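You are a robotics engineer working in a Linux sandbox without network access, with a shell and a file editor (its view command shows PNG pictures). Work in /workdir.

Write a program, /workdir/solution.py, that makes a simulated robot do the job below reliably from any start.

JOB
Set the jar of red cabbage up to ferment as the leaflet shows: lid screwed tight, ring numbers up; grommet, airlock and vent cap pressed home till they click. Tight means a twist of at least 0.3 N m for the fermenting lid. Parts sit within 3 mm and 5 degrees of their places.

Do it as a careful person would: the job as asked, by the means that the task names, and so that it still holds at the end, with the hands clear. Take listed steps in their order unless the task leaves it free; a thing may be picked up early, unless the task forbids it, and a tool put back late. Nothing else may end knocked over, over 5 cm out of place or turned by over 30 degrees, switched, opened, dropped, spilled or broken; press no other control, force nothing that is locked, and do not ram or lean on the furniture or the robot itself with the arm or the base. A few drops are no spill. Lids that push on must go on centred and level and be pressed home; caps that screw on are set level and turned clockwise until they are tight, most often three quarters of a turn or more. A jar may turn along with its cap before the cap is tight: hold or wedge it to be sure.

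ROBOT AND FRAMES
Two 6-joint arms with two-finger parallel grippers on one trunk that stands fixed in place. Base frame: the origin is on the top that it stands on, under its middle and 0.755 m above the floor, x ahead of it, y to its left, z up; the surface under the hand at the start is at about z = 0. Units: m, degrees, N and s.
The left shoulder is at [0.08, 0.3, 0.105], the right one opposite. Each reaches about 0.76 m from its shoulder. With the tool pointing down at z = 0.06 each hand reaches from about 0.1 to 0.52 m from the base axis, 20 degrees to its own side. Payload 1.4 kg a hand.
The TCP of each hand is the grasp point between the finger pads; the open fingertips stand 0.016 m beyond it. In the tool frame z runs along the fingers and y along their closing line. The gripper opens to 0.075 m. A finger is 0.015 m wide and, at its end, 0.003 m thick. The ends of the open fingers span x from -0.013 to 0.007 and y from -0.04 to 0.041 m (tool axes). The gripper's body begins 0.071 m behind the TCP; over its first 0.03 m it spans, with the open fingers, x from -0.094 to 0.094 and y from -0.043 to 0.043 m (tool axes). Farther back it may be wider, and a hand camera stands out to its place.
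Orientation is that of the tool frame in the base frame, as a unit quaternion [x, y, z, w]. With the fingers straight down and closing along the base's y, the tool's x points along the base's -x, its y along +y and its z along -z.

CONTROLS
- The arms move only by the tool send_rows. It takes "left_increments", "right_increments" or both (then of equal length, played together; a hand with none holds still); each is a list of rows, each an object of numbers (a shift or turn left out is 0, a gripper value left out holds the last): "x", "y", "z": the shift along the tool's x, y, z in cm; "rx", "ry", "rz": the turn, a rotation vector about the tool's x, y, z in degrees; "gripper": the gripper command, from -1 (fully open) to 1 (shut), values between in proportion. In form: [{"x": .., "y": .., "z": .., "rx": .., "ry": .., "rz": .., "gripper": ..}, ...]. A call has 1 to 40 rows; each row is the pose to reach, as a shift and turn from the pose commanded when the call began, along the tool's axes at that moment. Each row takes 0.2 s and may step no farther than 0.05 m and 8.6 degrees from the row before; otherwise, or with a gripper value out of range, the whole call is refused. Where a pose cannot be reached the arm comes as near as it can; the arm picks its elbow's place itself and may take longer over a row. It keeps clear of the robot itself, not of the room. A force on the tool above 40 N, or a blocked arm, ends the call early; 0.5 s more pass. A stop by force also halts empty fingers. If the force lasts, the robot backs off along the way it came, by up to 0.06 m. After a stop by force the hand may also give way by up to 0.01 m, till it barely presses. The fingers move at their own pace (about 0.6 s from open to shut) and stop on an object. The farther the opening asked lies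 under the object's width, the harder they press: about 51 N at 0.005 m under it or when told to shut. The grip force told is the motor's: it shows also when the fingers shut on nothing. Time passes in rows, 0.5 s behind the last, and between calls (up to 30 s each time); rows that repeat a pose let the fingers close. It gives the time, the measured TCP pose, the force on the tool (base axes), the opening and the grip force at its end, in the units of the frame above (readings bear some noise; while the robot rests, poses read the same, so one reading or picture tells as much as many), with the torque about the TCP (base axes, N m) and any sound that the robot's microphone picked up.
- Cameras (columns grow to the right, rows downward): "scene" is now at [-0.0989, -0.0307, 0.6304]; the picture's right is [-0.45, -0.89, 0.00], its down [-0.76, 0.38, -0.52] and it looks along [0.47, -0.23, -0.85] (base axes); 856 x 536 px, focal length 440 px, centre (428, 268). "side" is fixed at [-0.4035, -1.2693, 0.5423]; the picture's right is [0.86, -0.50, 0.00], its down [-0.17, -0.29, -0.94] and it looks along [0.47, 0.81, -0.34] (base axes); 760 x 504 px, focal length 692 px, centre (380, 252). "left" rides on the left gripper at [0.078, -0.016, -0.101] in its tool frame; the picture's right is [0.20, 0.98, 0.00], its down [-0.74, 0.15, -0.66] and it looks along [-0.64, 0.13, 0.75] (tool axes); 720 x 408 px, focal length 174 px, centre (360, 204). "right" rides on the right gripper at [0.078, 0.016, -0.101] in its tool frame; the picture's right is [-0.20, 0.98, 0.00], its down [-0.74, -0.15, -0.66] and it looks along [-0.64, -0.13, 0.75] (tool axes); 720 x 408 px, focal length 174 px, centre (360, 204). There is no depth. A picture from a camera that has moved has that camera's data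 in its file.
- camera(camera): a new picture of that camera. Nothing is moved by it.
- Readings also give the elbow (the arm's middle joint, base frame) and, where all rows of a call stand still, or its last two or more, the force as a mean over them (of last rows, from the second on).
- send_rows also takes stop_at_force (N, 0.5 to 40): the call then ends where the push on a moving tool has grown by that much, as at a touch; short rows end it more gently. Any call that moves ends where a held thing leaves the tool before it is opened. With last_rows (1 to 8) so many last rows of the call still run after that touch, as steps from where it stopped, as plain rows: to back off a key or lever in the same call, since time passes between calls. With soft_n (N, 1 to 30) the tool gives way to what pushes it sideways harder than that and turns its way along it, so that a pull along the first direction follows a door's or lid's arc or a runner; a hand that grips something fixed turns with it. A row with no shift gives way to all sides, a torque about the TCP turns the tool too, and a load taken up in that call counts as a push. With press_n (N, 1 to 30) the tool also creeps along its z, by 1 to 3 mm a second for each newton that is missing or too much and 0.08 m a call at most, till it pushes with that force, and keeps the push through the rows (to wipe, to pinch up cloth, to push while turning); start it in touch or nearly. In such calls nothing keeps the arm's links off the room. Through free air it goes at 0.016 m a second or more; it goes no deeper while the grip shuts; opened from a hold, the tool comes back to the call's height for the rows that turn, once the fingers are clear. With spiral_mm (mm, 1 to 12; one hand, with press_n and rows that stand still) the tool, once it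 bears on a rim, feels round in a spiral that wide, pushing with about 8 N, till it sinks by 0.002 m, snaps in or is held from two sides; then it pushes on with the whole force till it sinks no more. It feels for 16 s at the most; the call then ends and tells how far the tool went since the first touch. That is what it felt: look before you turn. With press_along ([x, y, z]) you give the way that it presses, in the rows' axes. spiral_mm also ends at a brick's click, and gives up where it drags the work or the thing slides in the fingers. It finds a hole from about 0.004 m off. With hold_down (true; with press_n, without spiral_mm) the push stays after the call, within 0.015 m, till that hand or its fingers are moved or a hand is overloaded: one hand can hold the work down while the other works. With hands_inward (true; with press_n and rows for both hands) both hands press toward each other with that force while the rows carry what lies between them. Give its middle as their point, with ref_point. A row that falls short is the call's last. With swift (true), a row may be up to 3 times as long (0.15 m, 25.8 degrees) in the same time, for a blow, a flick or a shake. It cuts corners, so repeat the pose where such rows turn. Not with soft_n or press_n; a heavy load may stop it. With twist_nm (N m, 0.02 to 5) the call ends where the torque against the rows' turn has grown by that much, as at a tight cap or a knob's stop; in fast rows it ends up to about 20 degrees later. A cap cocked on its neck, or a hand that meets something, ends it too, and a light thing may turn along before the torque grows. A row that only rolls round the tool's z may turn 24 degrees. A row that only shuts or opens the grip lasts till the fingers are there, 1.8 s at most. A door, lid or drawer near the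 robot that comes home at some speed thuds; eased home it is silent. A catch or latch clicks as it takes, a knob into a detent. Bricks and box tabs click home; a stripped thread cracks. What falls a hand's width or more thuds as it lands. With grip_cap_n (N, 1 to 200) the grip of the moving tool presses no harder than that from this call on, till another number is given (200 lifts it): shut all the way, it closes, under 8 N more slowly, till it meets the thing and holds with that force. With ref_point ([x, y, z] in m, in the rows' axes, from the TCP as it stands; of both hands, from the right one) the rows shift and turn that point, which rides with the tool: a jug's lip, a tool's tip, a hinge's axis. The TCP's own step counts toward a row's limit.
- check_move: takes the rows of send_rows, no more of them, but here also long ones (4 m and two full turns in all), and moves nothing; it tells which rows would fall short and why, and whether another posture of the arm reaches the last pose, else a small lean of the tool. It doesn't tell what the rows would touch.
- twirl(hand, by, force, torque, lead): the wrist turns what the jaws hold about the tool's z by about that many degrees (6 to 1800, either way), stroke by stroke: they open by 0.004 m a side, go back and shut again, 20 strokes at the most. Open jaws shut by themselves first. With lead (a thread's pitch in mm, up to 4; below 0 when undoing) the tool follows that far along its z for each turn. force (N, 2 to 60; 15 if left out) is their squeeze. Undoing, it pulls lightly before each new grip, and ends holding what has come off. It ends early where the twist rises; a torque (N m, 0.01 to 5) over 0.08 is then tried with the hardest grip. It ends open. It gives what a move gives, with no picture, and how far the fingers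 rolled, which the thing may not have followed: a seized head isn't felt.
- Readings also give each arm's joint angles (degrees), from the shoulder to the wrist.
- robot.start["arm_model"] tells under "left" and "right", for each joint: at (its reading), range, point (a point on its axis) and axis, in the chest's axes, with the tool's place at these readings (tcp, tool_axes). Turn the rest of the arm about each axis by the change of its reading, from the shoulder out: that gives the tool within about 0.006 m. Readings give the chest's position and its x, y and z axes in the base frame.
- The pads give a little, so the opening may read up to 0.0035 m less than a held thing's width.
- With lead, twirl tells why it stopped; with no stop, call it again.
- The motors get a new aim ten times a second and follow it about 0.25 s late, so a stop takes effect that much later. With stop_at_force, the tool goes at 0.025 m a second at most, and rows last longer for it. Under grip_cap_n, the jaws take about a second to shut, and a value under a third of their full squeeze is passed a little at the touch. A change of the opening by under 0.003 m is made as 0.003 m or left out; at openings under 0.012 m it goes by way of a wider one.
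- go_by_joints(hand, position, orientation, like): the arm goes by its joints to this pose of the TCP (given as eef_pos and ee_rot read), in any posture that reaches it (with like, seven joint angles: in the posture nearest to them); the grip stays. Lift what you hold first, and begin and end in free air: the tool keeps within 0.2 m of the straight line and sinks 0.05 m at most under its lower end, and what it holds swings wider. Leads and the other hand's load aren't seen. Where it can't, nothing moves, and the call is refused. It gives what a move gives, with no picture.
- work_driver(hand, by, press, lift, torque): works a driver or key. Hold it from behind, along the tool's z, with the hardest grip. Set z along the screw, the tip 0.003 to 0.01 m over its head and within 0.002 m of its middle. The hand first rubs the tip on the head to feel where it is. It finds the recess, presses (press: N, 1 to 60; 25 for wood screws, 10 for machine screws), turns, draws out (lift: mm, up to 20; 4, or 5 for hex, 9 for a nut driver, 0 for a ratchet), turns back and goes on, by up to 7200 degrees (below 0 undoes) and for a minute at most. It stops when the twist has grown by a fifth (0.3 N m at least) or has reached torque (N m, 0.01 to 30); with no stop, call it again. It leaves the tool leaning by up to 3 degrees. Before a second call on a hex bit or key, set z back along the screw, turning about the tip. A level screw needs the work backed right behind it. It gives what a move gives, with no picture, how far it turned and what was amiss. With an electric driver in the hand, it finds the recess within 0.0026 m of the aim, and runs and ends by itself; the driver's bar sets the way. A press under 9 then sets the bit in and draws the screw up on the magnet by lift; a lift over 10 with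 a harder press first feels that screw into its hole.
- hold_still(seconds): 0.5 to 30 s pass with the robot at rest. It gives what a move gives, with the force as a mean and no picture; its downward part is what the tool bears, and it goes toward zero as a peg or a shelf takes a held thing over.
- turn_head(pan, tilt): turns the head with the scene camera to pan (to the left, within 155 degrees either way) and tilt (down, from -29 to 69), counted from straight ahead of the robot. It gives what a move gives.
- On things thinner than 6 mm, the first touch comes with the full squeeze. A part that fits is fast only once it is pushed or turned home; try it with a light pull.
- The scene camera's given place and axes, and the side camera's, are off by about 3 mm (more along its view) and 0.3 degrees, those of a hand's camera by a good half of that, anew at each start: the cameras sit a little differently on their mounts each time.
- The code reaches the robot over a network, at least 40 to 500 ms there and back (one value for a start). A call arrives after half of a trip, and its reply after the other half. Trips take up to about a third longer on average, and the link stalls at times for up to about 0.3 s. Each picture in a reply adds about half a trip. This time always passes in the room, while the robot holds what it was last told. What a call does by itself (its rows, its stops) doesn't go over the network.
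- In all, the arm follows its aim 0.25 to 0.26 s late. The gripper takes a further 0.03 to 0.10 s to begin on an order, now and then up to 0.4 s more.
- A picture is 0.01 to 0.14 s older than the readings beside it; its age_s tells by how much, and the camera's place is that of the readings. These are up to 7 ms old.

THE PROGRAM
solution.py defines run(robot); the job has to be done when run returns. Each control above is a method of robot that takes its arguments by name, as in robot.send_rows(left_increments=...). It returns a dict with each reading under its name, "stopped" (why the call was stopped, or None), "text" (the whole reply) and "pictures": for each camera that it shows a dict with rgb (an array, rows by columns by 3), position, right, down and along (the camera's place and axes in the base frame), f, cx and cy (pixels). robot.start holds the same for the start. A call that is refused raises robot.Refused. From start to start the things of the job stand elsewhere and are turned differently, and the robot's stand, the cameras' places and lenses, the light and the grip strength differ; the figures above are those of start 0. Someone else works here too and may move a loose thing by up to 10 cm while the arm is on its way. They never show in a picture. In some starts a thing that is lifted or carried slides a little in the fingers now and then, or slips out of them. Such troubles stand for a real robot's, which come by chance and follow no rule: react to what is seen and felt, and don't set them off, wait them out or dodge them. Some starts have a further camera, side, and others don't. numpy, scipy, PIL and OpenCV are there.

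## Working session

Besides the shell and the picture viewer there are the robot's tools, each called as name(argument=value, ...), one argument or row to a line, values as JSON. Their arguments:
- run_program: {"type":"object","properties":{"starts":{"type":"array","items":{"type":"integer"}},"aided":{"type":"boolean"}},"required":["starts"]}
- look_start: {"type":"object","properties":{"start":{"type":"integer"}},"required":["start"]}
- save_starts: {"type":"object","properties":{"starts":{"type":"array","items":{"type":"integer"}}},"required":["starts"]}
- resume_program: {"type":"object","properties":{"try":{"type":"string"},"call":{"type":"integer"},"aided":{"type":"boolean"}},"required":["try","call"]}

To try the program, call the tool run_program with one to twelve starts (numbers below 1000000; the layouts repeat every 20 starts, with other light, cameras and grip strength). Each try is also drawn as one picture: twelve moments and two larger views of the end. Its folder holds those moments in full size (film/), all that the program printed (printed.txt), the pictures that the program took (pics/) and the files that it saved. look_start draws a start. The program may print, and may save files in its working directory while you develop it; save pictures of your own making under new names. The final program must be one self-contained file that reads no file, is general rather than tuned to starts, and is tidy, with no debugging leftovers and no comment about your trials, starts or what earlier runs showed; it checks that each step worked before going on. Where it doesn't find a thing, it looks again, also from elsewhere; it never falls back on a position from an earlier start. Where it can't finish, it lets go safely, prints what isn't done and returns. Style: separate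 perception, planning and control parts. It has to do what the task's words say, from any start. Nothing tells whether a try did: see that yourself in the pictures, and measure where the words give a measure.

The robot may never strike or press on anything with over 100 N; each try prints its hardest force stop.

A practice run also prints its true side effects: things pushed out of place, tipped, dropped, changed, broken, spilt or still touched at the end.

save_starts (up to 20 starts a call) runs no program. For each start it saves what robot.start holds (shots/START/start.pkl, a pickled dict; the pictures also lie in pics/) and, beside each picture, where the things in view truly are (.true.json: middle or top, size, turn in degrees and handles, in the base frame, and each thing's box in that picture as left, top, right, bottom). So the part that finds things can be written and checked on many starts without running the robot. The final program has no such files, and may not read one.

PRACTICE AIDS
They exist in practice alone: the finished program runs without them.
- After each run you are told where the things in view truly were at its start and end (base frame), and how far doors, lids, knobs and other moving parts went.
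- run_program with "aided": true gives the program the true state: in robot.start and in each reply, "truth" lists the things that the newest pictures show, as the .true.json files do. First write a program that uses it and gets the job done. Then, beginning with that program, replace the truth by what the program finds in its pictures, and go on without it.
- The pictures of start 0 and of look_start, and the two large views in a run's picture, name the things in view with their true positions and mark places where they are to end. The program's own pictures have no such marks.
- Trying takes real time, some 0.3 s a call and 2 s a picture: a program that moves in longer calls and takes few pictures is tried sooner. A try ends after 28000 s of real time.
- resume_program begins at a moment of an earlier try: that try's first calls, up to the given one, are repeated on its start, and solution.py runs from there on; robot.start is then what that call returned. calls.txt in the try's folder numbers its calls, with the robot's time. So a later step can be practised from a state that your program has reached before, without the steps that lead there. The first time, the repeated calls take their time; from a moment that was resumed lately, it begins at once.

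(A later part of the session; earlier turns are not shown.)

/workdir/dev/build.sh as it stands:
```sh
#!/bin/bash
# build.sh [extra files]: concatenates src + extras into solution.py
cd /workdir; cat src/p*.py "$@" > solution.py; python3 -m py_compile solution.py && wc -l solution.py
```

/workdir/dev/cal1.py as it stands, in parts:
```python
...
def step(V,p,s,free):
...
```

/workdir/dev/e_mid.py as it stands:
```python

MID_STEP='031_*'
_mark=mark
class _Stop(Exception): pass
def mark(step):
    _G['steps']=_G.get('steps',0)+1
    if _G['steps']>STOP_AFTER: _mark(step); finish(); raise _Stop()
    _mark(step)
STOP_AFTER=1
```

resume_program(
  try="031_start122",
  call=469,
  aided=true,
)

```text
start 122: the program ran to its end; ended at 1548 s after 243 calls; force stops 0; side effects: none; picture: runs/037_start122/film.png
truly, at the start (base frame, m): press plate middle [0.443, 0.018, 0.028], turned -7.0 degrees; stoneware weight middle [0.402, 0.161, 0.028], turned -66.0 degrees; day counter ring middle [0.382, -0.223, 0.017], turned 83.0 degrees; airlock float middle [0.181, -0.026, 0.026], turned -6.0 degrees; fermenting lid middle [0.221, 0.323, 0.037], turned -179.0 degrees; grommet middle [0.256, -0.263, 0.021], turned 170.0 degrees; airlock middle [0.285, -0.187, 0.028], turned -110.0 degrees; vent cap middle [0.26, -0.058, 0.018], turned -128.0 degrees; serving turntable middle [0.614, -0.414, 0.022], turned to -0.0 degrees (shut 0.0, open 360.0); jar of red cabbage middle [0.3, 0.03, 0.075], turned -90.0 degrees; candlestick middle [0.667, 0.4, 0.07], turned -90.0 degrees; fermenting board middle [0.3, 0.03, 0.019], turned -90.0 degrees; salt shaker middle [0.605, -0.523, 0.06], turned -82.0 degrees; leaflet middle [0.665, 0.1, 0.133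], turned -90.0 degrees; pepper shaker middle [0.656, -0.515, 0.06], turned -82.0 degrees; candlestick middle [0.7, 0.579, 0.07], turned -90.0 degrees
truly, at the end (base frame, m): press plate middle [0.299, 0.029, 0.113], turned 3.0 degrees; stoneware weight middle [0.3, 0.029, 0.111], turned -88.0 degrees; day counter ring middle [0.3, 0.029, 0.164], turned 127.0 degrees; airlock float middle [0.263, -0.061, 0.022], turned -73.0 degrees; fermenting lid middle [0.3, 0.03, 0.146], turned -58.0 degrees; grommet middle [0.397, -0.089, 0.028], turned 44.0 degrees; airlock middle [0.375, -0.066, 0.028], turned -136.0 degrees; vent cap middle [0.468, -0.344, 0.006], turned -4.0 degrees; salt shaker middle [0.605, -0.523, 0.06], turned -82.0 degrees; serving turntable middle [0.614, -0.414, 0.022], turned to -0.0 degrees (shut 0.0, open 360.0); jar of red cabbage middle [0.3, 0.03, 0.075], turned -95.0 degrees; dinner candle middle [0.667, 0.402, 0.238], turned 94.0 degrees; fermenting board middle [0.3, 0.03, 0.019], turned -90.0 degrees; pepper shaker middle [0.656, -0.515, 0.06], turned -82.0 degrees; candlestick middle [0.667, 0.4, 0.07], turned -90.0 degrees
truly, parts that move: serving turntable turns from 0 (shut) to 360 (open) degrees: -0 at the start, -0 to -0 on the way, -0 at the end
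Not done: day counter ring, grommet, airlock, airlock float, vent cap (the day counter ring is nowhere to be seen)
```

```bash
cd /workdir && for r in 035_start128 036_start120 037_start122; do echo "--- $r"; grep -vE "merits|turned|poised|^      " runs/$r/log.txt | cut -c1-180 | head -24; done
```

```text
--- 035_start128
resumed 433.0_0.3237_0.2513 /workdir/runs/031_start128/state_402.9_0.2808_0.3030.pkl
== fermenting lid t=438 resume at 183 cpu 1
  not on the jar
spot fermenting lid lid q0.89 (m0.90 s0.89 sh2.7) at [ 26.1 105.7  51. ] tilt 20.8 | true [ 26. 106.  51.] tilt 21
grasp direct left lean 30 width 45 cost 4.2
  look c211 pics [12, 11, 4] lid q0.88 (m0.91 s0.86 sh2.8) at [ 26.3 105.6  50.8] tilt 20.8 | true [ 26. 106.  51.] tilt 21
  look c213 pics [13, 12] lid q0.82 (m0.90 s0.77 sh2.0) at [ 25.6 106.3  51.8] tilt 20.8 | true [ 26. 106.  51.] tilt 21
  at grasp [ 0.41  0.27 -1.41 -0.02  0.26  0.06]
  look c215 pics [14, 13, 12] lid q0.80 (m0.89 s0.74 sh2.9) at [ 26.1 106.   51.3] tilt 20.9 | true [ 26. 106.  51.] tilt 21
  at grasp [ 0.19 -0.13 -0.53  0.14 -0.11  0.  ]
  closed 45.2 force 46.5
  watcher right
  measure c222 pics [15, 16] lid q0.58 (m0.45 s0.67 sh1.8) at [ -2.4  -0.4 188.5] tilt 1.0 | true [ -1.   0. 188.] tilt 0 moved [-1.24 -0.03  0.73  0.45 -0.82]
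  offset [-2.07 -0.17 29.09] entry 2.2 tilt 1.0
  measure c228 pics [17, 18] lid q0.65 (m0.43 s0.80 sh1.7) at [  0.2  -0.7 163.6] tilt 0.8 | true [  0.  -1. 162.] tilt 1 moved [-2.2  -1.07 -0.76  0.26  0.65]
  offset [-0.2  -0.65  4.24] entry 2.2 tilt 0.8
  lowered None [-1.19  1.06 -6.47] [0.6, -1.6, 1.7]
  measure c234 pics [19, 20] lid q0.61 (m0.47 s0.71 sh1.8) at [ -1.1   0.8 152. ] tilt 0.2 | true [  0.   2. 152.] tilt 1 moved [ 1.18  1.6   0.76  0.34 -0.24]
  offset [-1.15  0.85 -7.37] entry 2.2 tilt 0.2
  pushed 3 [ 0.01  1.05 -8.27] [-1.9, 2.6, -1.0] open 44.9 true [  0.   1. 152.] tilt 0
  pushed 5 [-1.31  0.3  -8.69] [2.2, -3.6, 8.9] open 44.9 true [  0.   1. 152.] tilt 0
  measure c239 pics [21, 22] lid q0.62 (m0.47 s0.72 sh1.8) at [ -1.1  -0.2 151.9] tilt 0.7 | true [  0.   1. 152.] tilt 0 moved [ 0.34  0.33  1.04  0.58 -0.12]
  offset [-1.1   0.11 -7.51] entry 2.2 tilt 0.7
  closed 45.9 force 45.7
--- 036_start120
resumed 672.8_0.2495_0.3555 /workdir/runs/031_start120/state_632.9_0.3372_0.2973.pkl
== day counter ring t=677 resume at 293 cpu 1
  not on the jar
spot day counter ring ring q0.85 (m0.81 s0.88 sh3.1) at [  60.8 -107.2   29.8] tilt 30.1 | true [  61. -107.   30.] tilt 31
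closer 3 ring q0.78 (m0.77 s0.79 sh4.5) at [  60.7 -107.4   29.9] tilt 30.8 | true [  61. -107.   30.] tilt 31 True
grasp SHIFT right lean -24 width 9 cost 14.9
  look c327 pics [15, 13, 12] ring q0.80 (m0.80 s0.79 sh2.8) at [  60.7 -107.4   29.8] tilt 30.8 | true [  61. -107.   30.] tilt 31
  look c329 pics [16, 13, 15] ring q0.82 (m0.81 s0.82 sh2.7) at [  60.8 -107.6   28.9] tilt 30.8 | true [  61. -107.   30.] tilt 31
  at grasp [-0.84  0.24 -2.4  -0.18  0.15  0.17]
  look c331 pics [17, 13, 16] ring q0.78 (m0.77 s0.79 sh2.6) at [  61.  -107.8   28.7] tilt 30.7 | true [  61. -107.   30.] tilt 31
  at grasp [ 1.13 -0.05 -2.29  0.14 -0.13  0.74]
  closed 9.4 force 24.9
  setting down at [-60. 140.  17.] [ 0. -0.  1.] cost 6.157975643211442
grasp direct right lean 18 width 52 cost 2.9
  look c347 pics [19] ring q0.88 (m0.87 s0.88 sh1.0) at [-61.8 141.7  17. ] tilt 0.5 | true [-63. 142.  17.] tilt 0
  look c349 pics [20, 19] ring q0.85 (m0.86 s0.84 sh2.0) at [-61.7 141.8  17. ] tilt 0.4 | true [-63. 142.  17.] tilt 0
  at grasp [-0.12 -0.22 -0.52  0.   -0.02 -0.11]
  look c351 pics [21, 20, 19] ring q0.83 (m0.85 s0.81 sh3.0) at [-61.4 142.2  16.8] tilt 0.4 | true [-63. 142.  17.] tilt 0
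  at grasp [-0.38 -0.32  0.43 -0.43 -0.16  0.18]
  closed 50.0 force 21.9
  watcher left
  measure c361 pics [22, 23] ring q0.74 (m0.60 s0.83 sh1.7) at [ -0.1   1.9 201.5] tilt 0.4 | true [  0.   2. 201.] tilt 0 moved [ 0.81  1.09  1.05 -0.47 -0.21]
  offset [-0.16  1.88 75.2 ] entry 49.0 tilt 0.4
  measure c364 pics [24, 25] ring q0.66 (m0.50 s0.77 sh1.5) at [ -1.6   1.8 181. ] tilt 11.6 | true [ -2.   2. 180.] tilt 9 moved [-0.58 -0.86  1.22 -3.31 -1.31]
--- 037_start122
resumed 874.7_0.2489_0.2822 /workdir/runs/031_start130/state_873.0_0.2816_0.2155.pkl
== day counter ring t=881 resume at 443 cpu 1
  key heard pop
  pic 0 left fit 0.14
  pic 1 right fit 0.14
  not on the jar
  key heard thud, thud
  SOUND ['heard: thud, thud']
  pic 3 left fit 0.07
  pic 4 left fit 0.19
  pic 5 left fit 0.17
  pic 6 left fit 0.01
  pic 7 right fit 0.15
  pic 8 right fit 0.14
  pic 9 right fit 0.17
  pic 10 right fit 0.11
spot day counter ring ring q0.53 (m0.86 s1.00 sh0.1) at [ 83.7 -36.3  37.9] tilt 90.0 | true [  0.  -1. 164.] tilt 0
  pic 12 left fit 0.05
  pic 13 left fit 0.15
  pic 14 left fit 0.03
  pic 15 left fit 0.07
  pic 16 left fit 0.11
  pic 17 left fit 0.05
  pic 18 left fit 0.04
```

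View /workdir/runs/037_start122/film.png

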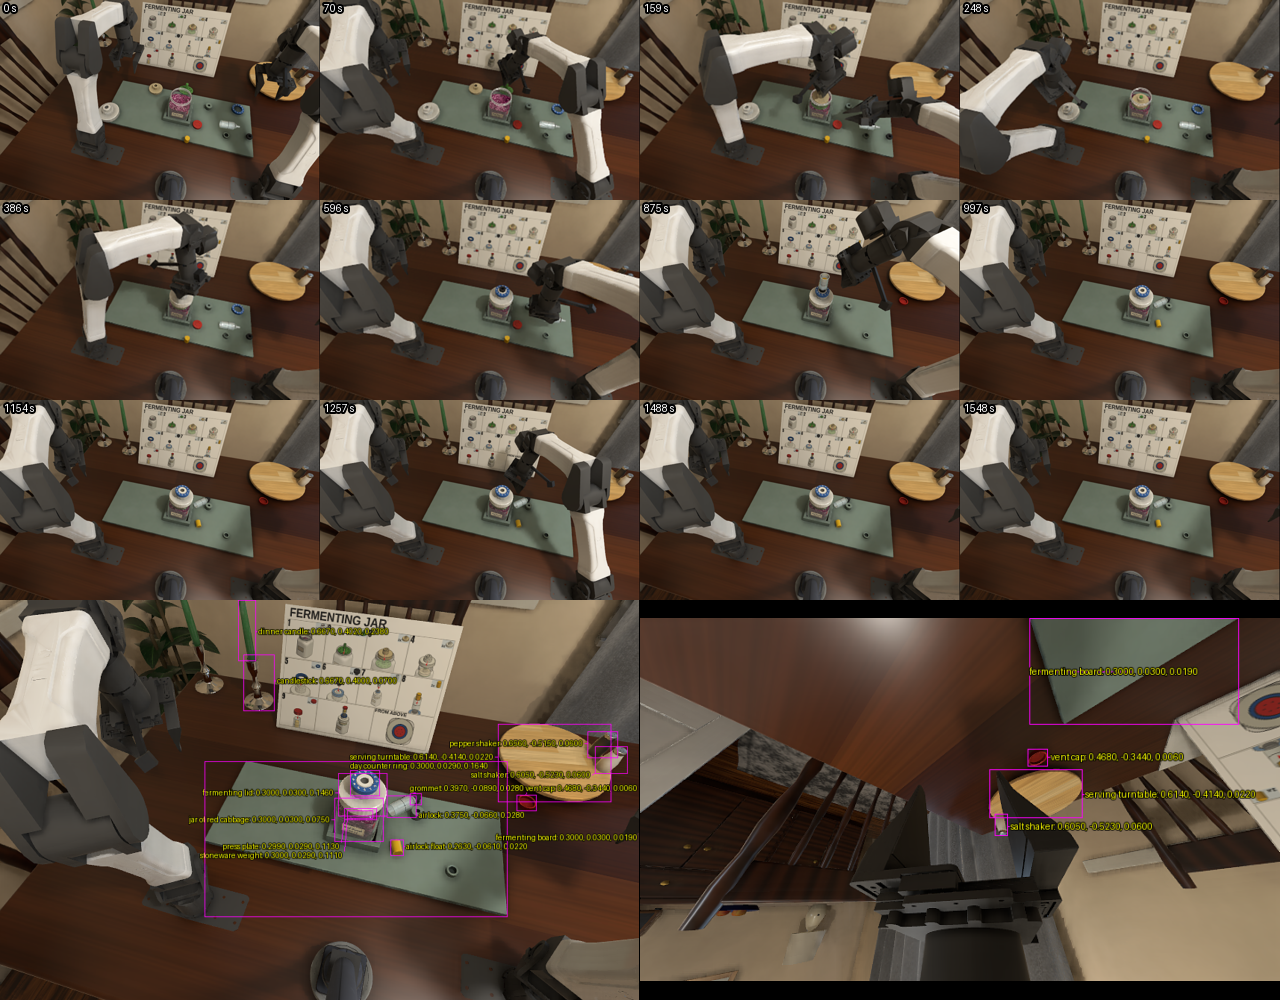

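```bash
cd /workdir && sed -i "s/MID_STEP='031_\*'/MID_STEP='031_start122'/" dev/e_mid.py && dev/build.sh dev/hooks.py dev/e_mid.py;  grep -vE "merits|turned|poised|^      " runs/036_start120/log.txt | cut -c1-180 | sed -n 22,50p
```

```text
3109 solution.py
  measure c361 pics [22, 23] ring q0.74 (m0.60 s0.83 sh1.7) at [ -0.1   1.9 201.5] tilt 0.4 | true [  0.   2. 201.] tilt 0 moved [ 0.81  1.09  1.05 -0.47 -0.21]
  offset [-0.16  1.88 75.2 ] entry 49.0 tilt 0.4
  measure c364 pics [24, 25] ring q0.66 (m0.50 s0.77 sh1.5) at [ -1.6   1.8 181. ] tilt 11.6 | true [ -2.   2. 180.] tilt 9 moved [-0.58 -0.86  1.22 -3.31 -1.31]
  offset [-1.05  1.   54.77] entry 49.0 tilt 11.6
  lowered [-0.5   0.87  0.  ] [ 1.17 -1.51 39.58] [0.6, 1.8, 5.3]
  measure c371 pics [26, 27] ring q0.71 (m0.56 s0.81 sh1.5) at [  0.6  -0.9 165.3] tilt 2.2 | true [  0.  -1. 165.] tilt 2 moved [ 0.75 -0.54 -1.94 -0.85 -1.67]
  offset [ 0.6  -0.69 38.98] entry 49.0 tilt 2.2
  pushed 3 [ 0.05  0.1  38.36] [-2.7, -1.1, -0.6] open 49.7 true [  0.  -1. 165.] tilt 0
  pushed 5 [-0.1   0.27 38.07] [3.2, 0.6, 8.9] open 49.7 true [  0.  -1. 164.] tilt 0
  measure c376 pics [28, 29] ring q0.69 (m0.52 s0.81 sh1.4) at [  0.5  -0.4 164.9] tilt 0.5 | true [  0.  -1. 164.] tilt 0 moved [ 0.19 -0.17  0.39 -0.46 -0.2 ]
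  offset [ 0.49 -0.37 38.58] entry 49.0 tilt 0.5
  inspect c381 pics [30, 31] ring q0.79 (m0.68 s0.86 sh1.7) at [  0.6  -0.3 164.9] tilt 0.3 | true [  0.  -1. 164.] tilt 0
  ended [ 0.58 -0.34  0.86] tilt 0.3 fast True
== grommet t=908 resume at 379 cpu 62
== end t=908 cpu 62 calls 382
  FINAL press plate true [ -1.  -1. 113.] tilt 0
  FINAL stoneware weight true [ -1.   0. 111.] tilt 0
  FINAL fermenting lid true [  0.   0. 146.] tilt 0
  FINAL day counter ring true [  0.  -1. 164.] tilt 0
  FINAL grommet true [-79.  27.  21.] tilt 0
  FINAL airlock true [ -54. -457.   16.] tilt 90
  FINAL airlock float true [ -99. -187.   26.] tilt 0
  FINAL vent cap true [127. -30.  15.] tilt 30
Traceback (most recent call last):
  File "solution.py", line 3098, in run
    try: _run(robot)
  File "solution.py", line 2977, in run
    mark(to_do[0])  # DEV
    ~~~~^^^^^^^^^^
```

resume_program(
  try="031_start122",
  call=469,
  aided=true,
)

```text
start 122: the program ran to its end; ended at 1194 s after 119 calls; force stops 0; side effects: none; picture: runs/038_start122/film.png
truly, at the start (base frame, m): press plate middle [0.443, 0.018, 0.028], turned -7.0 degrees; stoneware weight middle [0.402, 0.161, 0.028], turned -66.0 degrees; day counter ring middle [0.382, -0.223, 0.017], turned 83.0 degrees; airlock float middle [0.181, -0.026, 0.026], turned -6.0 degrees; fermenting lid middle [0.221, 0.323, 0.037], turned -179.0 degrees; grommet middle [0.256, -0.263, 0.021], turned 170.0 degrees; airlock middle [0.285, -0.187, 0.028], turned -110.0 degrees; vent cap middle [0.26, -0.058, 0.018], turned -128.0 degrees; serving turntable middle [0.614, -0.414, 0.022], turned to -0.0 degrees (shut 0.0, open 360.0); jar of red cabbage middle [0.3, 0.03, 0.075], turned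 -90.0 degrees; candlestick middle [0.667, 0.4, 0.07], turned -90.0 degrees; fermenting board middle [0.3, 0.03, 0.019], turned -90.0 degrees; salt shaker middle [0.605, -0.523, 0.06], turned -82.0 degrees; leaflet middle [0.665, 0.1, 0.133], turned -90.0 degrees; pepper shaker middle [0.656, -0.515, 0.06], turned -82.0 degrees; candlestick middle [0.7, 0.579, 0.07], turned -90.0 degrees
truly, at the end (base frame, m): press plate middle [0.3, 0.03, 0.113], turned 3.0 degrees; stoneware weight middle [0.3, 0.03, 0.111], turned -88.0 degrees; day counter ring middle [0.3, 0.029, 0.164], turned 127.0 degrees; airlock float middle [0.3, 0.029, 0.212], turned 58.0 degrees; fermenting lid middle [0.3, 0.03, 0.146], turned -58.0 degrees; grommet middle [0.3, 0.03, 0.171], turned 164.0 degrees; airlock middle [0.3, 0.03, 0.203], turned -105.0 degrees; vent cap middle [0.3, 0.03, 0.239], turned -61.0 degrees; salt shaker middle [0.603, -0.523, 0.06], turned -83.0 degrees; serving turntable middle [0.614, -0.414, 0.022], turned to -1.3 degrees (shut 0.0, open 360.0); jar of red cabbage middle [0.3, 0.03, 0.075], turned -95.0 degrees; dinner candle middle [0.667, 0.402, 0.238], turned 94.0 degrees; fermenting board middle [0.3, 0.03, 0.019], turned -90.0 degrees; pepper shaker middle [0.654, -0.516, 0.06], turned -83.0 degrees
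truly, parts that move: serving turntable turns from 0 (shut) to 360 (open) degrees: -0 at the start, -2.5 to -0 on the way, -1.3 at the end
```

```bash
cd /workdir && grep -vE "merits|turned|poised|^      " runs/038_start122/log.txt | cut -c1-180 | head -70; grep -n "BACKDROP\|WORK_AREA\|SCREENS" src/p1_things.py; sed -n '/^BOARD_TOP/,$p' src/p1_things.py
```

```text
resumed 874.7_0.2489_0.2822 /workdir/runs/031_start122/state_838.1_0.3004_0.3289.pkl
== vent cap t=880 resume at 454 cpu 1
  not on the jar
spot vent cap cap q0.77 (m0.53 s0.94 sh4.0) at [ 167.7 -373.2    5.8] tilt 178.7 | true [ 168. -374.    6.] tilt 180
closer 3 cap q0.73 (m0.67 s0.78 sh4.0) at [ 166.8 -371.2    5.8] tilt 179.2 | true [ 168. -374.    6.] tilt 180 True
grasp OVER right lean -180 width 38 cost 11.7
  look c490 pics [15, 13, 12] cap q0.58 (m0.54 s0.61 sh3.0) at [ 166.4 -371.9    5.3] tilt 178.2 | true [ 168. -374.    6.] tilt 180
  look c492 pics [16, 13, 15] cap q0.74 (m0.72 s0.75 sh3.0) at [ 165.5 -373.1    7.5] tilt 178.6 | true [ 168. -374.    6.] tilt 180
  at grasp [  1.95   2.   -11.95  -1.14   1.2    0.2 ]
TROUBLE the fingers do not get round the vent cap true [ 168. -374.    6.] tilt 180 
closer 3 cap q0.65 (m0.63 s0.67 sh4.7) at [ 167.3 -372.3    5.8] tilt 179.5 | true [ 168. -374.    6.] tilt 180 True
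grasp OVER right lean -180 width 38 cost 12.7
  look c504 pics [20, 13, 18] cap q0.72 (m0.71 s0.72 sh3.0) at [ 166.2 -373.     7.7] tilt 178.5 | true [ 168. -374.    6.] tilt 180
  look c507 pics [21, 13, 18] cap q0.57 (m0.53 s0.59 sh3.0) at [ 167.7 -372.3    5.4] tilt 179.8 | true [ 168. -374.    6.] tilt 180
  at grasp [-0.16  0.91 -1.82 -0.44  0.11 -0.03]
  look c509 pics [22, 13, 18] cap q0.55 (m0.51 s0.57 sh3.0) at [ 167.6 -372.9    5.4] tilt 179.7 | true [ 168. -374.    6.] tilt 180
  at grasp [-1.3   1.64 -0.92 -1.07 -1.26 -0.06]
  closed 38.4 force 24.0
  meeting at [-110.2   -51.99  319.97] [0.45 0.89 0.03] cost 8.67361328760871
  look c520 pics [24, 23] cap q0.83 (m0.69 s0.92 sh1.8) at [-111.   -50.3  327.6] tilt 86.8 | true [-111.  -51.  328.] tilt 87
  look c522 pics [25, 23, 24] cap q0.83 (m0.68 s0.93 sh2.7) at [-111.   -50.   327.4] tilt 86.9 | true [-111.  -51.  328.] tilt 87
  at grasp [-0.04 -0.35 -0.75 -0.37 -0.35 -0.29]
  look c524 pics [26, 23, 24] cap q0.79 (m0.63 s0.90 sh2.7) at [-111.1  -50.1  327.5] tilt 86.5 | true [-112.  -51.  328.] tilt 87
  at grasp [ 0.03  0.13 -0.41 -1.01  0.55  0.29]
  closed 37.9 force 24.4
  watcher right
  measure c533 pics [27, 28] cap q0.86 (m0.81 s0.89 sh1.8) at [ -0.1   0.7 274.8] tilt 2.5 | true [  0.   0. 275.] tilt 2 moved [-1.48 -0.53 -0.   -2.17  0.3 ]
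  offset [ -0.33   0.52 104.84] entry 77.0 tilt 2.5
  measure c536 pics [29, 30] cap q0.84 (m0.78 s0.87 sh1.7) at [  1.9   1.8 251.5] tilt 8.3 | true [  2.   1. 251.] tilt 8 moved [-0.1  -1.53 -0.5  -1.76  0.66]
  offset [ 1.26  1.42 81.56] entry 77.0 tilt 8.3
  lowered [0.77 0.64 0.  ] [-1.38  0.16 69.71] [2.5, -1.2, 5.6]
  measure c540 pics [31, 32] cap q0.84 (m0.80 s0.86 sh1.5) at [ -0.1   0.4 240.3] tilt 1.1 | true [  0.   0. 240.] tilt 0 moved [ 0.45  0.59  0.45 -2.83 -0.22]
  offset [-0.18  0.36 70.34] entry 77.0 tilt 1.1
  pushed 3 [ 0.33  0.16 70.39] [-2.2, 2.2, 0.1] open 37.9 true [  0.   0. 240.] tilt 1
  pushed 5 [ 0.4   0.58 69.99] [1.2, -0.4, 7.1] open 37.9 true [  0.   0. 240.] tilt 1
  measure c545 pics [33, 34] cap q0.80 (m0.78 s0.82 sh1.6) at [ -0.1  -0.7 240.4] tilt 0.2 | true [  0.   0. 240.] tilt 1 moved [ 0.79 -0.79  0.42 -2.59 -0.39]
  offset [-0.09 -0.7  70.44] entry 77.0 tilt 0.2
pressing right lean 42 cost 0.9
  watcher left
  inspect c555 pics [35, 36] cap q0.83 (m0.78 s0.87 sh1.9) at [ -0.1   0.1 240.6] tilt 1.0 | true [  0.   0. 240.] tilt 0
  pushed 7 [ 0.25  0.78 68.32] [-1.1, -0.9, 5.2] open 12.5 true [  0.   0. 240.] tilt 0
  pushed 10 [-0.73  1.   66.89] [0.3, 0.9, 9.6] open 12.5 true [  0.   0. 240.] tilt 1
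  key heard snap
  pushed 13 [-1.89 -0.13 64.59] [-1.5, -1.9, 9.9] open 12.5 true [  0.   0. 239.] tilt 0
  pushed 4 [ 0.27  1.52 67.53] [0.8, 1.0, 6.1] open 12.5 true [  0.   0. 239.] tilt 0
  inspect c567 pics [37, 38] cap q0.83 (m0.83 s0.83 sh2.0) at [  0.3   0.3 239.3] tilt 0.8 | true [  0.   0. 239.] tilt 0
  ended [0.26 0.28 0.34] tilt 0.8 fast True
== end t=1193 cpu 45 calls 570
  FINAL press plate true [  0.   0. 113.] tilt 0
  FINAL stoneware weight true [  0.   0. 111.] tilt 0
  FINAL fermenting lid true [  0.   0. 146.] tilt 0
  FINAL day counter ring true [  0.  -1. 164.] tilt 0
  FINAL grommet true [  0.   0. 171.] tilt 0
  FINAL airlock true [  0.   0. 203.] tilt 0
  FINAL airlock float true [  0.  -1. 212.] tilt 0
  FINAL vent cap true [  0.   0. 239.] tilt 0
11:WORK_AREA = np.array([330, 640]) * MM
19:BACKDROP = [Block.box((258, 700), (-900, 900), (0, 130)), Block.box((300, 700), (-900, 900), (0, 450))]
20:SCREENS = [BOARD.grown(-2 * MM), Block(np.r_[LEAFLET_FACE, LEAFLET_FACE + (0.1, 0, 0)])]
BOARD_TOP = 12 * MM
BOARD_COLOUR = np.array([110.0, 122.0, 106.0])
JAR_RIM = 136 * MM
WORK_AREA = np.array([330, 640]) * MM
LEAFLET_FACE = np.array([(266.8, -140, 3.3), (266.8, 280.4, 3.3), (418.1, 280.4, 265.6), (418.1, -140, 265.6)]) * MM

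BOARD = Block.box((-120, 120), (-310, 310), (-10, 12))
HOLDER = Block.box((-56, 56), (-56, 56), (0, 38))
CABBAGE = Block.box((-44, 44), (-44, 44), (12, 86))
GLASS = Block.drum(0, 0, 50, (80, 138))
SOCKETS = [Block.drum(50, -120, 17, (0, 32)), Block.drum(-69, -201, 15, (0, 20))]
BACKDROP = [Block.box((258, 700), (-900, 900), (0, 130)), Block.box((300, 700), (-900, 900), (0, 450))]
SCREENS = [BOARD.grown(-2 * MM), Block(np.r_[LEAFLET_FACE, LEAFLET_FACE + (0.1, 0, 0)])]


def ground(points, inset=0.0):
    """The height of board or table under some points."""
    inside = (BOARD_HALF - np.abs(points[..., :2])).min(-1) - inset
    return BOARD_TOP * np.clip(inside / (1.5 * MM), 0, 1)


def board_edges(eye):
    """Lines (from, to, side on which it is darker) that can be seen from the eye whatever the
    stage of the job: the outlines of board, holder and leaflet."""
    lines = []
    for k, sign in zip(*grid((X, Y), (-1, 1))):
        out, run = np.eye(3)[k] * sign, np.eye(3)[1 - k]
        if eye @ out > BOARD_HALF[k]:
            middle, dark = out * (BOARD_HALF[k] - 0.4 * MM) + 11.2 * MM * UP, out - UP
        else:
            middle = out * (BOARD_HALF[k] - 2.4 * MM) + 10 * MM * UP
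            dark = unit(np.cross(eye - middle, run))
            dark *= np.sign(dark @ out)
            middle += 2 * MM * dark
        lines.append((middle - run * BOARD_HALF[1 - k], middle + run * BOARD_HALF[1 - k], dark))
        if eye @ out > 70 * MM:
            middle = (55.6 * out + 36.6 * UP) * MM
            lines.append((middle - run * 52 * MM, middle + run * 52 * MM, out - UP))
    for a, b in zip(LEAFLET_FACE, np.roll(LEAFLET_FACE, -1, 0)):
        lines.append((a, b, unit(a + b - 2 * LEAFLET_FACE.mean(0))))
    return lines


# ======================================================================================
# Models: the parts
# ======================================================================================

class Shape:
    """A solid of revolution, given by its section (radius, height in mm; anticlockwise).
    Its frame lies on its axis at half its height, with z toward the end that is to be on top."""

    def __init__(self, section):
        section = np.array(section, float) * MM
        self.radius, self.height = section.max(0)
        self.section = section - (0, self.height / 2)
        self.reach = norm(self.section).max()
        self.normals = unit(np.roll(self.section, -1, 0) - self.section)[:, ::-1] * (1, -1)
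        self.cell = 0.25 * MM
        self.filled = np.zeros((int(self.radius / self.cell) + 3, int(self.height / self.cell) + 5), np.uint8)
        cv2.fillPoly(self.filled, [np.round(section[:, ::-1] / self.cell + (2, 0)).astype(np.int32)], 1)
        self.outlines = {}
        around, k = grid(np.arange(12) * np.pi / 6, np.flatnonzero(section[:, 0] > 0))
        self.corners = self.revolve(self.section[k], around)
        self.spacing = np.clip(self.reach / 11, 1.2 * MM, 3.5 * MM)
        rings = np.concatenate([np.linspace(a, b, int(norm(b - a) / self.spacing) + 1, endpoint=False)
                                for a, b in zip(self.section, np.roll(self.section, -1, 0))])
        self.surface = np.concatenate([self.revolve(ring, circle(ring[0], self.spacing)) for ring in rings])
        radii, heights = np.nonzero(self.filled)
        self.centre_of_mass = UP * ((np.average(heights, weights=radii) - 2) * self.cell - self.height / 2)

    @staticmethod
    def revolve(in_section, around):
        radius, height = np.moveaxis(np.asarray(in_section), -1, 0)
        return np.stack(np.broadcast_arrays(radius * np.cos(around), radius * np.sin(around), height), -1)

    def contains(self, points):
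        i = np.minimum(norm(points[..., :2]) / self.cell + 0.5, self.filled.shape[0] - 1).astype(int)
        j = np.clip((points[..., 2] + self.height / 2) / self.cell + 2.5, 0, self.filled.shape[1] - 1).astype(int)
        return self.filled[i, j] > 0

    def distance(self, points):
        """How far points (in the shape's frame) lie outside the solid."""
        flat = np.stack([norm(points[..., :2]), points[..., 2]], -1)[..., None, :] - self.section
        sides = np.roll(self.section, -1, 0) - self.section
        share = np.clip(dot(flat, sides) / dot(sides, sides), 0, 1)
        return norm(flat - share[..., None] * sides).min(-1) * np.where(self.contains(points), -1, 1)

    def outline(self, T, eye):
        """The edges that show from the eye when the shape has pose T: their points, runs and outward
        directions in the world, and which of them lie against the background."""
        local = apply(inverse(T), [eye])[0]
        key = (round(np.arctan2(local[2], norm(local[:2])) / (2 * DEG)), round(np.log(norm(local)) / 0.15))
        if key not in self.outlines:
            self.outlines[key] = self.trace(self.revolve(
                np.exp(key[1] * 0.15) * np.array([np.cos(key[0] * 2 * DEG), np.sin(key[0] * 2 * DEG)]), 0))
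        points, runs, outs, outer = self.outlines[key]
        T = T @ turn(Z, np.arctan2(local[1], local[0]))
        return apply(T, points), runs @ T[:3, :3].T, outs @ T[:3, :3].T, outer

    def trace(self, eye):
        """Rims and flanks as seen from an eye in the shape's x-z plane."""
        found = []
        for i, (corner, normal) in enumerate(zip(self.section, self.normals)):
            before, after = self.normals[i - 1], self.section[(i + 1) % len(self.section)]
            if corner[0] > 0 and before[0] * normal[1] - before[1] * normal[0] > 0:
                around = circle(corner[0], self.spacing)
                points = self.revolve(corner, around)
                faces = sum(dot(self.revolve(n, around), eye - points) > 0 for n in (before, normal))
                sharp = (faces == 1) | ((faces == 2) & (before @ normal < 0.5))
                found.append([a[sharp] for a in (points, self.revolve((1, 0), around + np.pi / 2),
                                                 self.revolve(unit(before + normal), around), faces == 1)])
            grazing = (normal @ corner - normal[1] * eye[2]) / (normal[0] * eye[0] + 1e-12)
            if normal[0] > 0.05 and abs(grazing) < 1:
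                count = max(1, int(norm(after - corner) / self.spacing))
                share, around = grid((np.arange(count) + 0.5) / count, np.arccos(grazing) * np.array([-1, 1]))
                found.append([self.revolve(corner + share[:, None] * (after - corner), around),
                              self.revolve(unit(after - corner), around), self.revolve(normal, around), share > 0])
        points, runs, outs, rims = (np.concatenate(column) for column in zip(*found))
        rays = unit(eye - points)[:, None] * np.arange(0, 2 * self.reach, 0.8 * MM)[:, None]
        hidden = self.contains((points + 0.6 * MM * outs)[:, None] + rays).any(1)
        outer = rims & ~self.contains((points + 1.5 * MM * outs)[:, None] - rays).any(1)
        return [a[~hidden] for a in (points, runs, outs, outer)]


class Solid:
    """A shape at a pose; it serves wherever a Block does."""

    def __init__(self, shape, T):
        self.shape, self.T = shape, T
        self.corners = apply(T, shape.corners)

    def moved(self, T):
        return Solid(self.shape, T @ self.T)

    def distance(self, points):
        local = apply(inverse(self.T), points)
        distance = norm(local) - self.shape.reach
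        near = distance < 30 * MM
        distance[near] = self.shape.distance(local[near])
        return distance

    def hides(self, eye, points):
        eye, points = apply(inverse(self.T), [eye])[0], apply(inverse(self.T), points)
        rays, reach = unit(points - eye), self.shape.reach
        near = norm(np.cross(rays, eye)) < reach
        lengths = -dot(rays[near], eye)[:, None] + np.arange(-reach, reach, 1 * MM)
        inside = self.shape.contains(eye + rays[near, None] * lengths[..., None])
        near[near] = (inside & (lengths < norm(points[near] - eye)[:, None])).any(1)
        return near
```

```bash
cd /workdir && cat > dev/final.sh <<'EOF'
#!/bin/bash
# final.sh: builds the tidy solution.py (no DEV lines)
cd /workdir; cat src/p*.py | grep -v '# DEV$' > solution.py; python3 -m py_compile solution.py && wc -l solution.py; grep -nE "\b(say|note|tell|truly|mark|begin|finish|in_tool)\(|DEV|debug" solution.py; awk 'length>125' solution.py | wc -l
EOF
chmod +x dev/final.sh; dev/final.sh; cp -r src dev/src_038
dev/build.sh dev/hooks.py; sed -n 1,60p src/p0_geometry.py
```

```text
2959 solution.py
0
3100 solution.py
"""Sets a jar of red cabbage up to ferment, in the order of its leaflet.

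The file has five parts: geometry, models (of the things and the robot), perception, planning
and control. The job itself is put together from them at the end.

Lengths are in metres and angles in radians, except in tables marked mm. The world frame has its
origin on the table under the middle of the board, x across the board and z up.
"""
import copy
import functools
import itertools

import cv2
import numpy as np
from scipy.linalg import block_diag
from scipy.sparse.csgraph import dijkstra
from scipy.spatial import ConvexHull
from scipy.spatial.transform import Rotation

# ======================================================================================
# Geometry
# ======================================================================================

MM = 1e-3
DEG = np.pi / 180
UP = np.array([0.0, 0.0, 1.0])
X, Y, Z = 0, 1, 2
TURNS = np.arange(72) * 5 * DEG


def norm(v):
    return np.linalg.norm(v, axis=-1)


def unit(v):
    return v / (norm(v)[..., None] + 1e-12)


def dot(a, b):
    return (a * b).sum(-1)


def angle_between(a, b):
    return np.arccos(np.clip(dot(unit(a), unit(b)), -1, 1))


def pose(place=(0, 0, 0), axes=np.eye(3)):
    """4 x 4 pose(s) from a place and a rotation matrix."""
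    place, axes = np.asarray(place, float), np.asarray(axes, float)
    out = np.zeros(np.broadcast_shapes(place.shape[:-1], axes.shape[:-2]) + (4, 4))
    out[..., :3, :3], out[..., :3, 3], out[..., 3, 3] = axes, place, 1
    return out


def turn(axis, angle):
    """Pose(s) of a turn about the X, Y or Z axis."""
    i, j = (axis + 1) % 3, (axis + 2) % 3
    out = np.zeros(np.shape(angle) + (4, 4))
    out[..., axis, axis] = out[..., 3, 3] = 1
    out[..., i, i] = out[..., j, j] = np.cos(angle)
```

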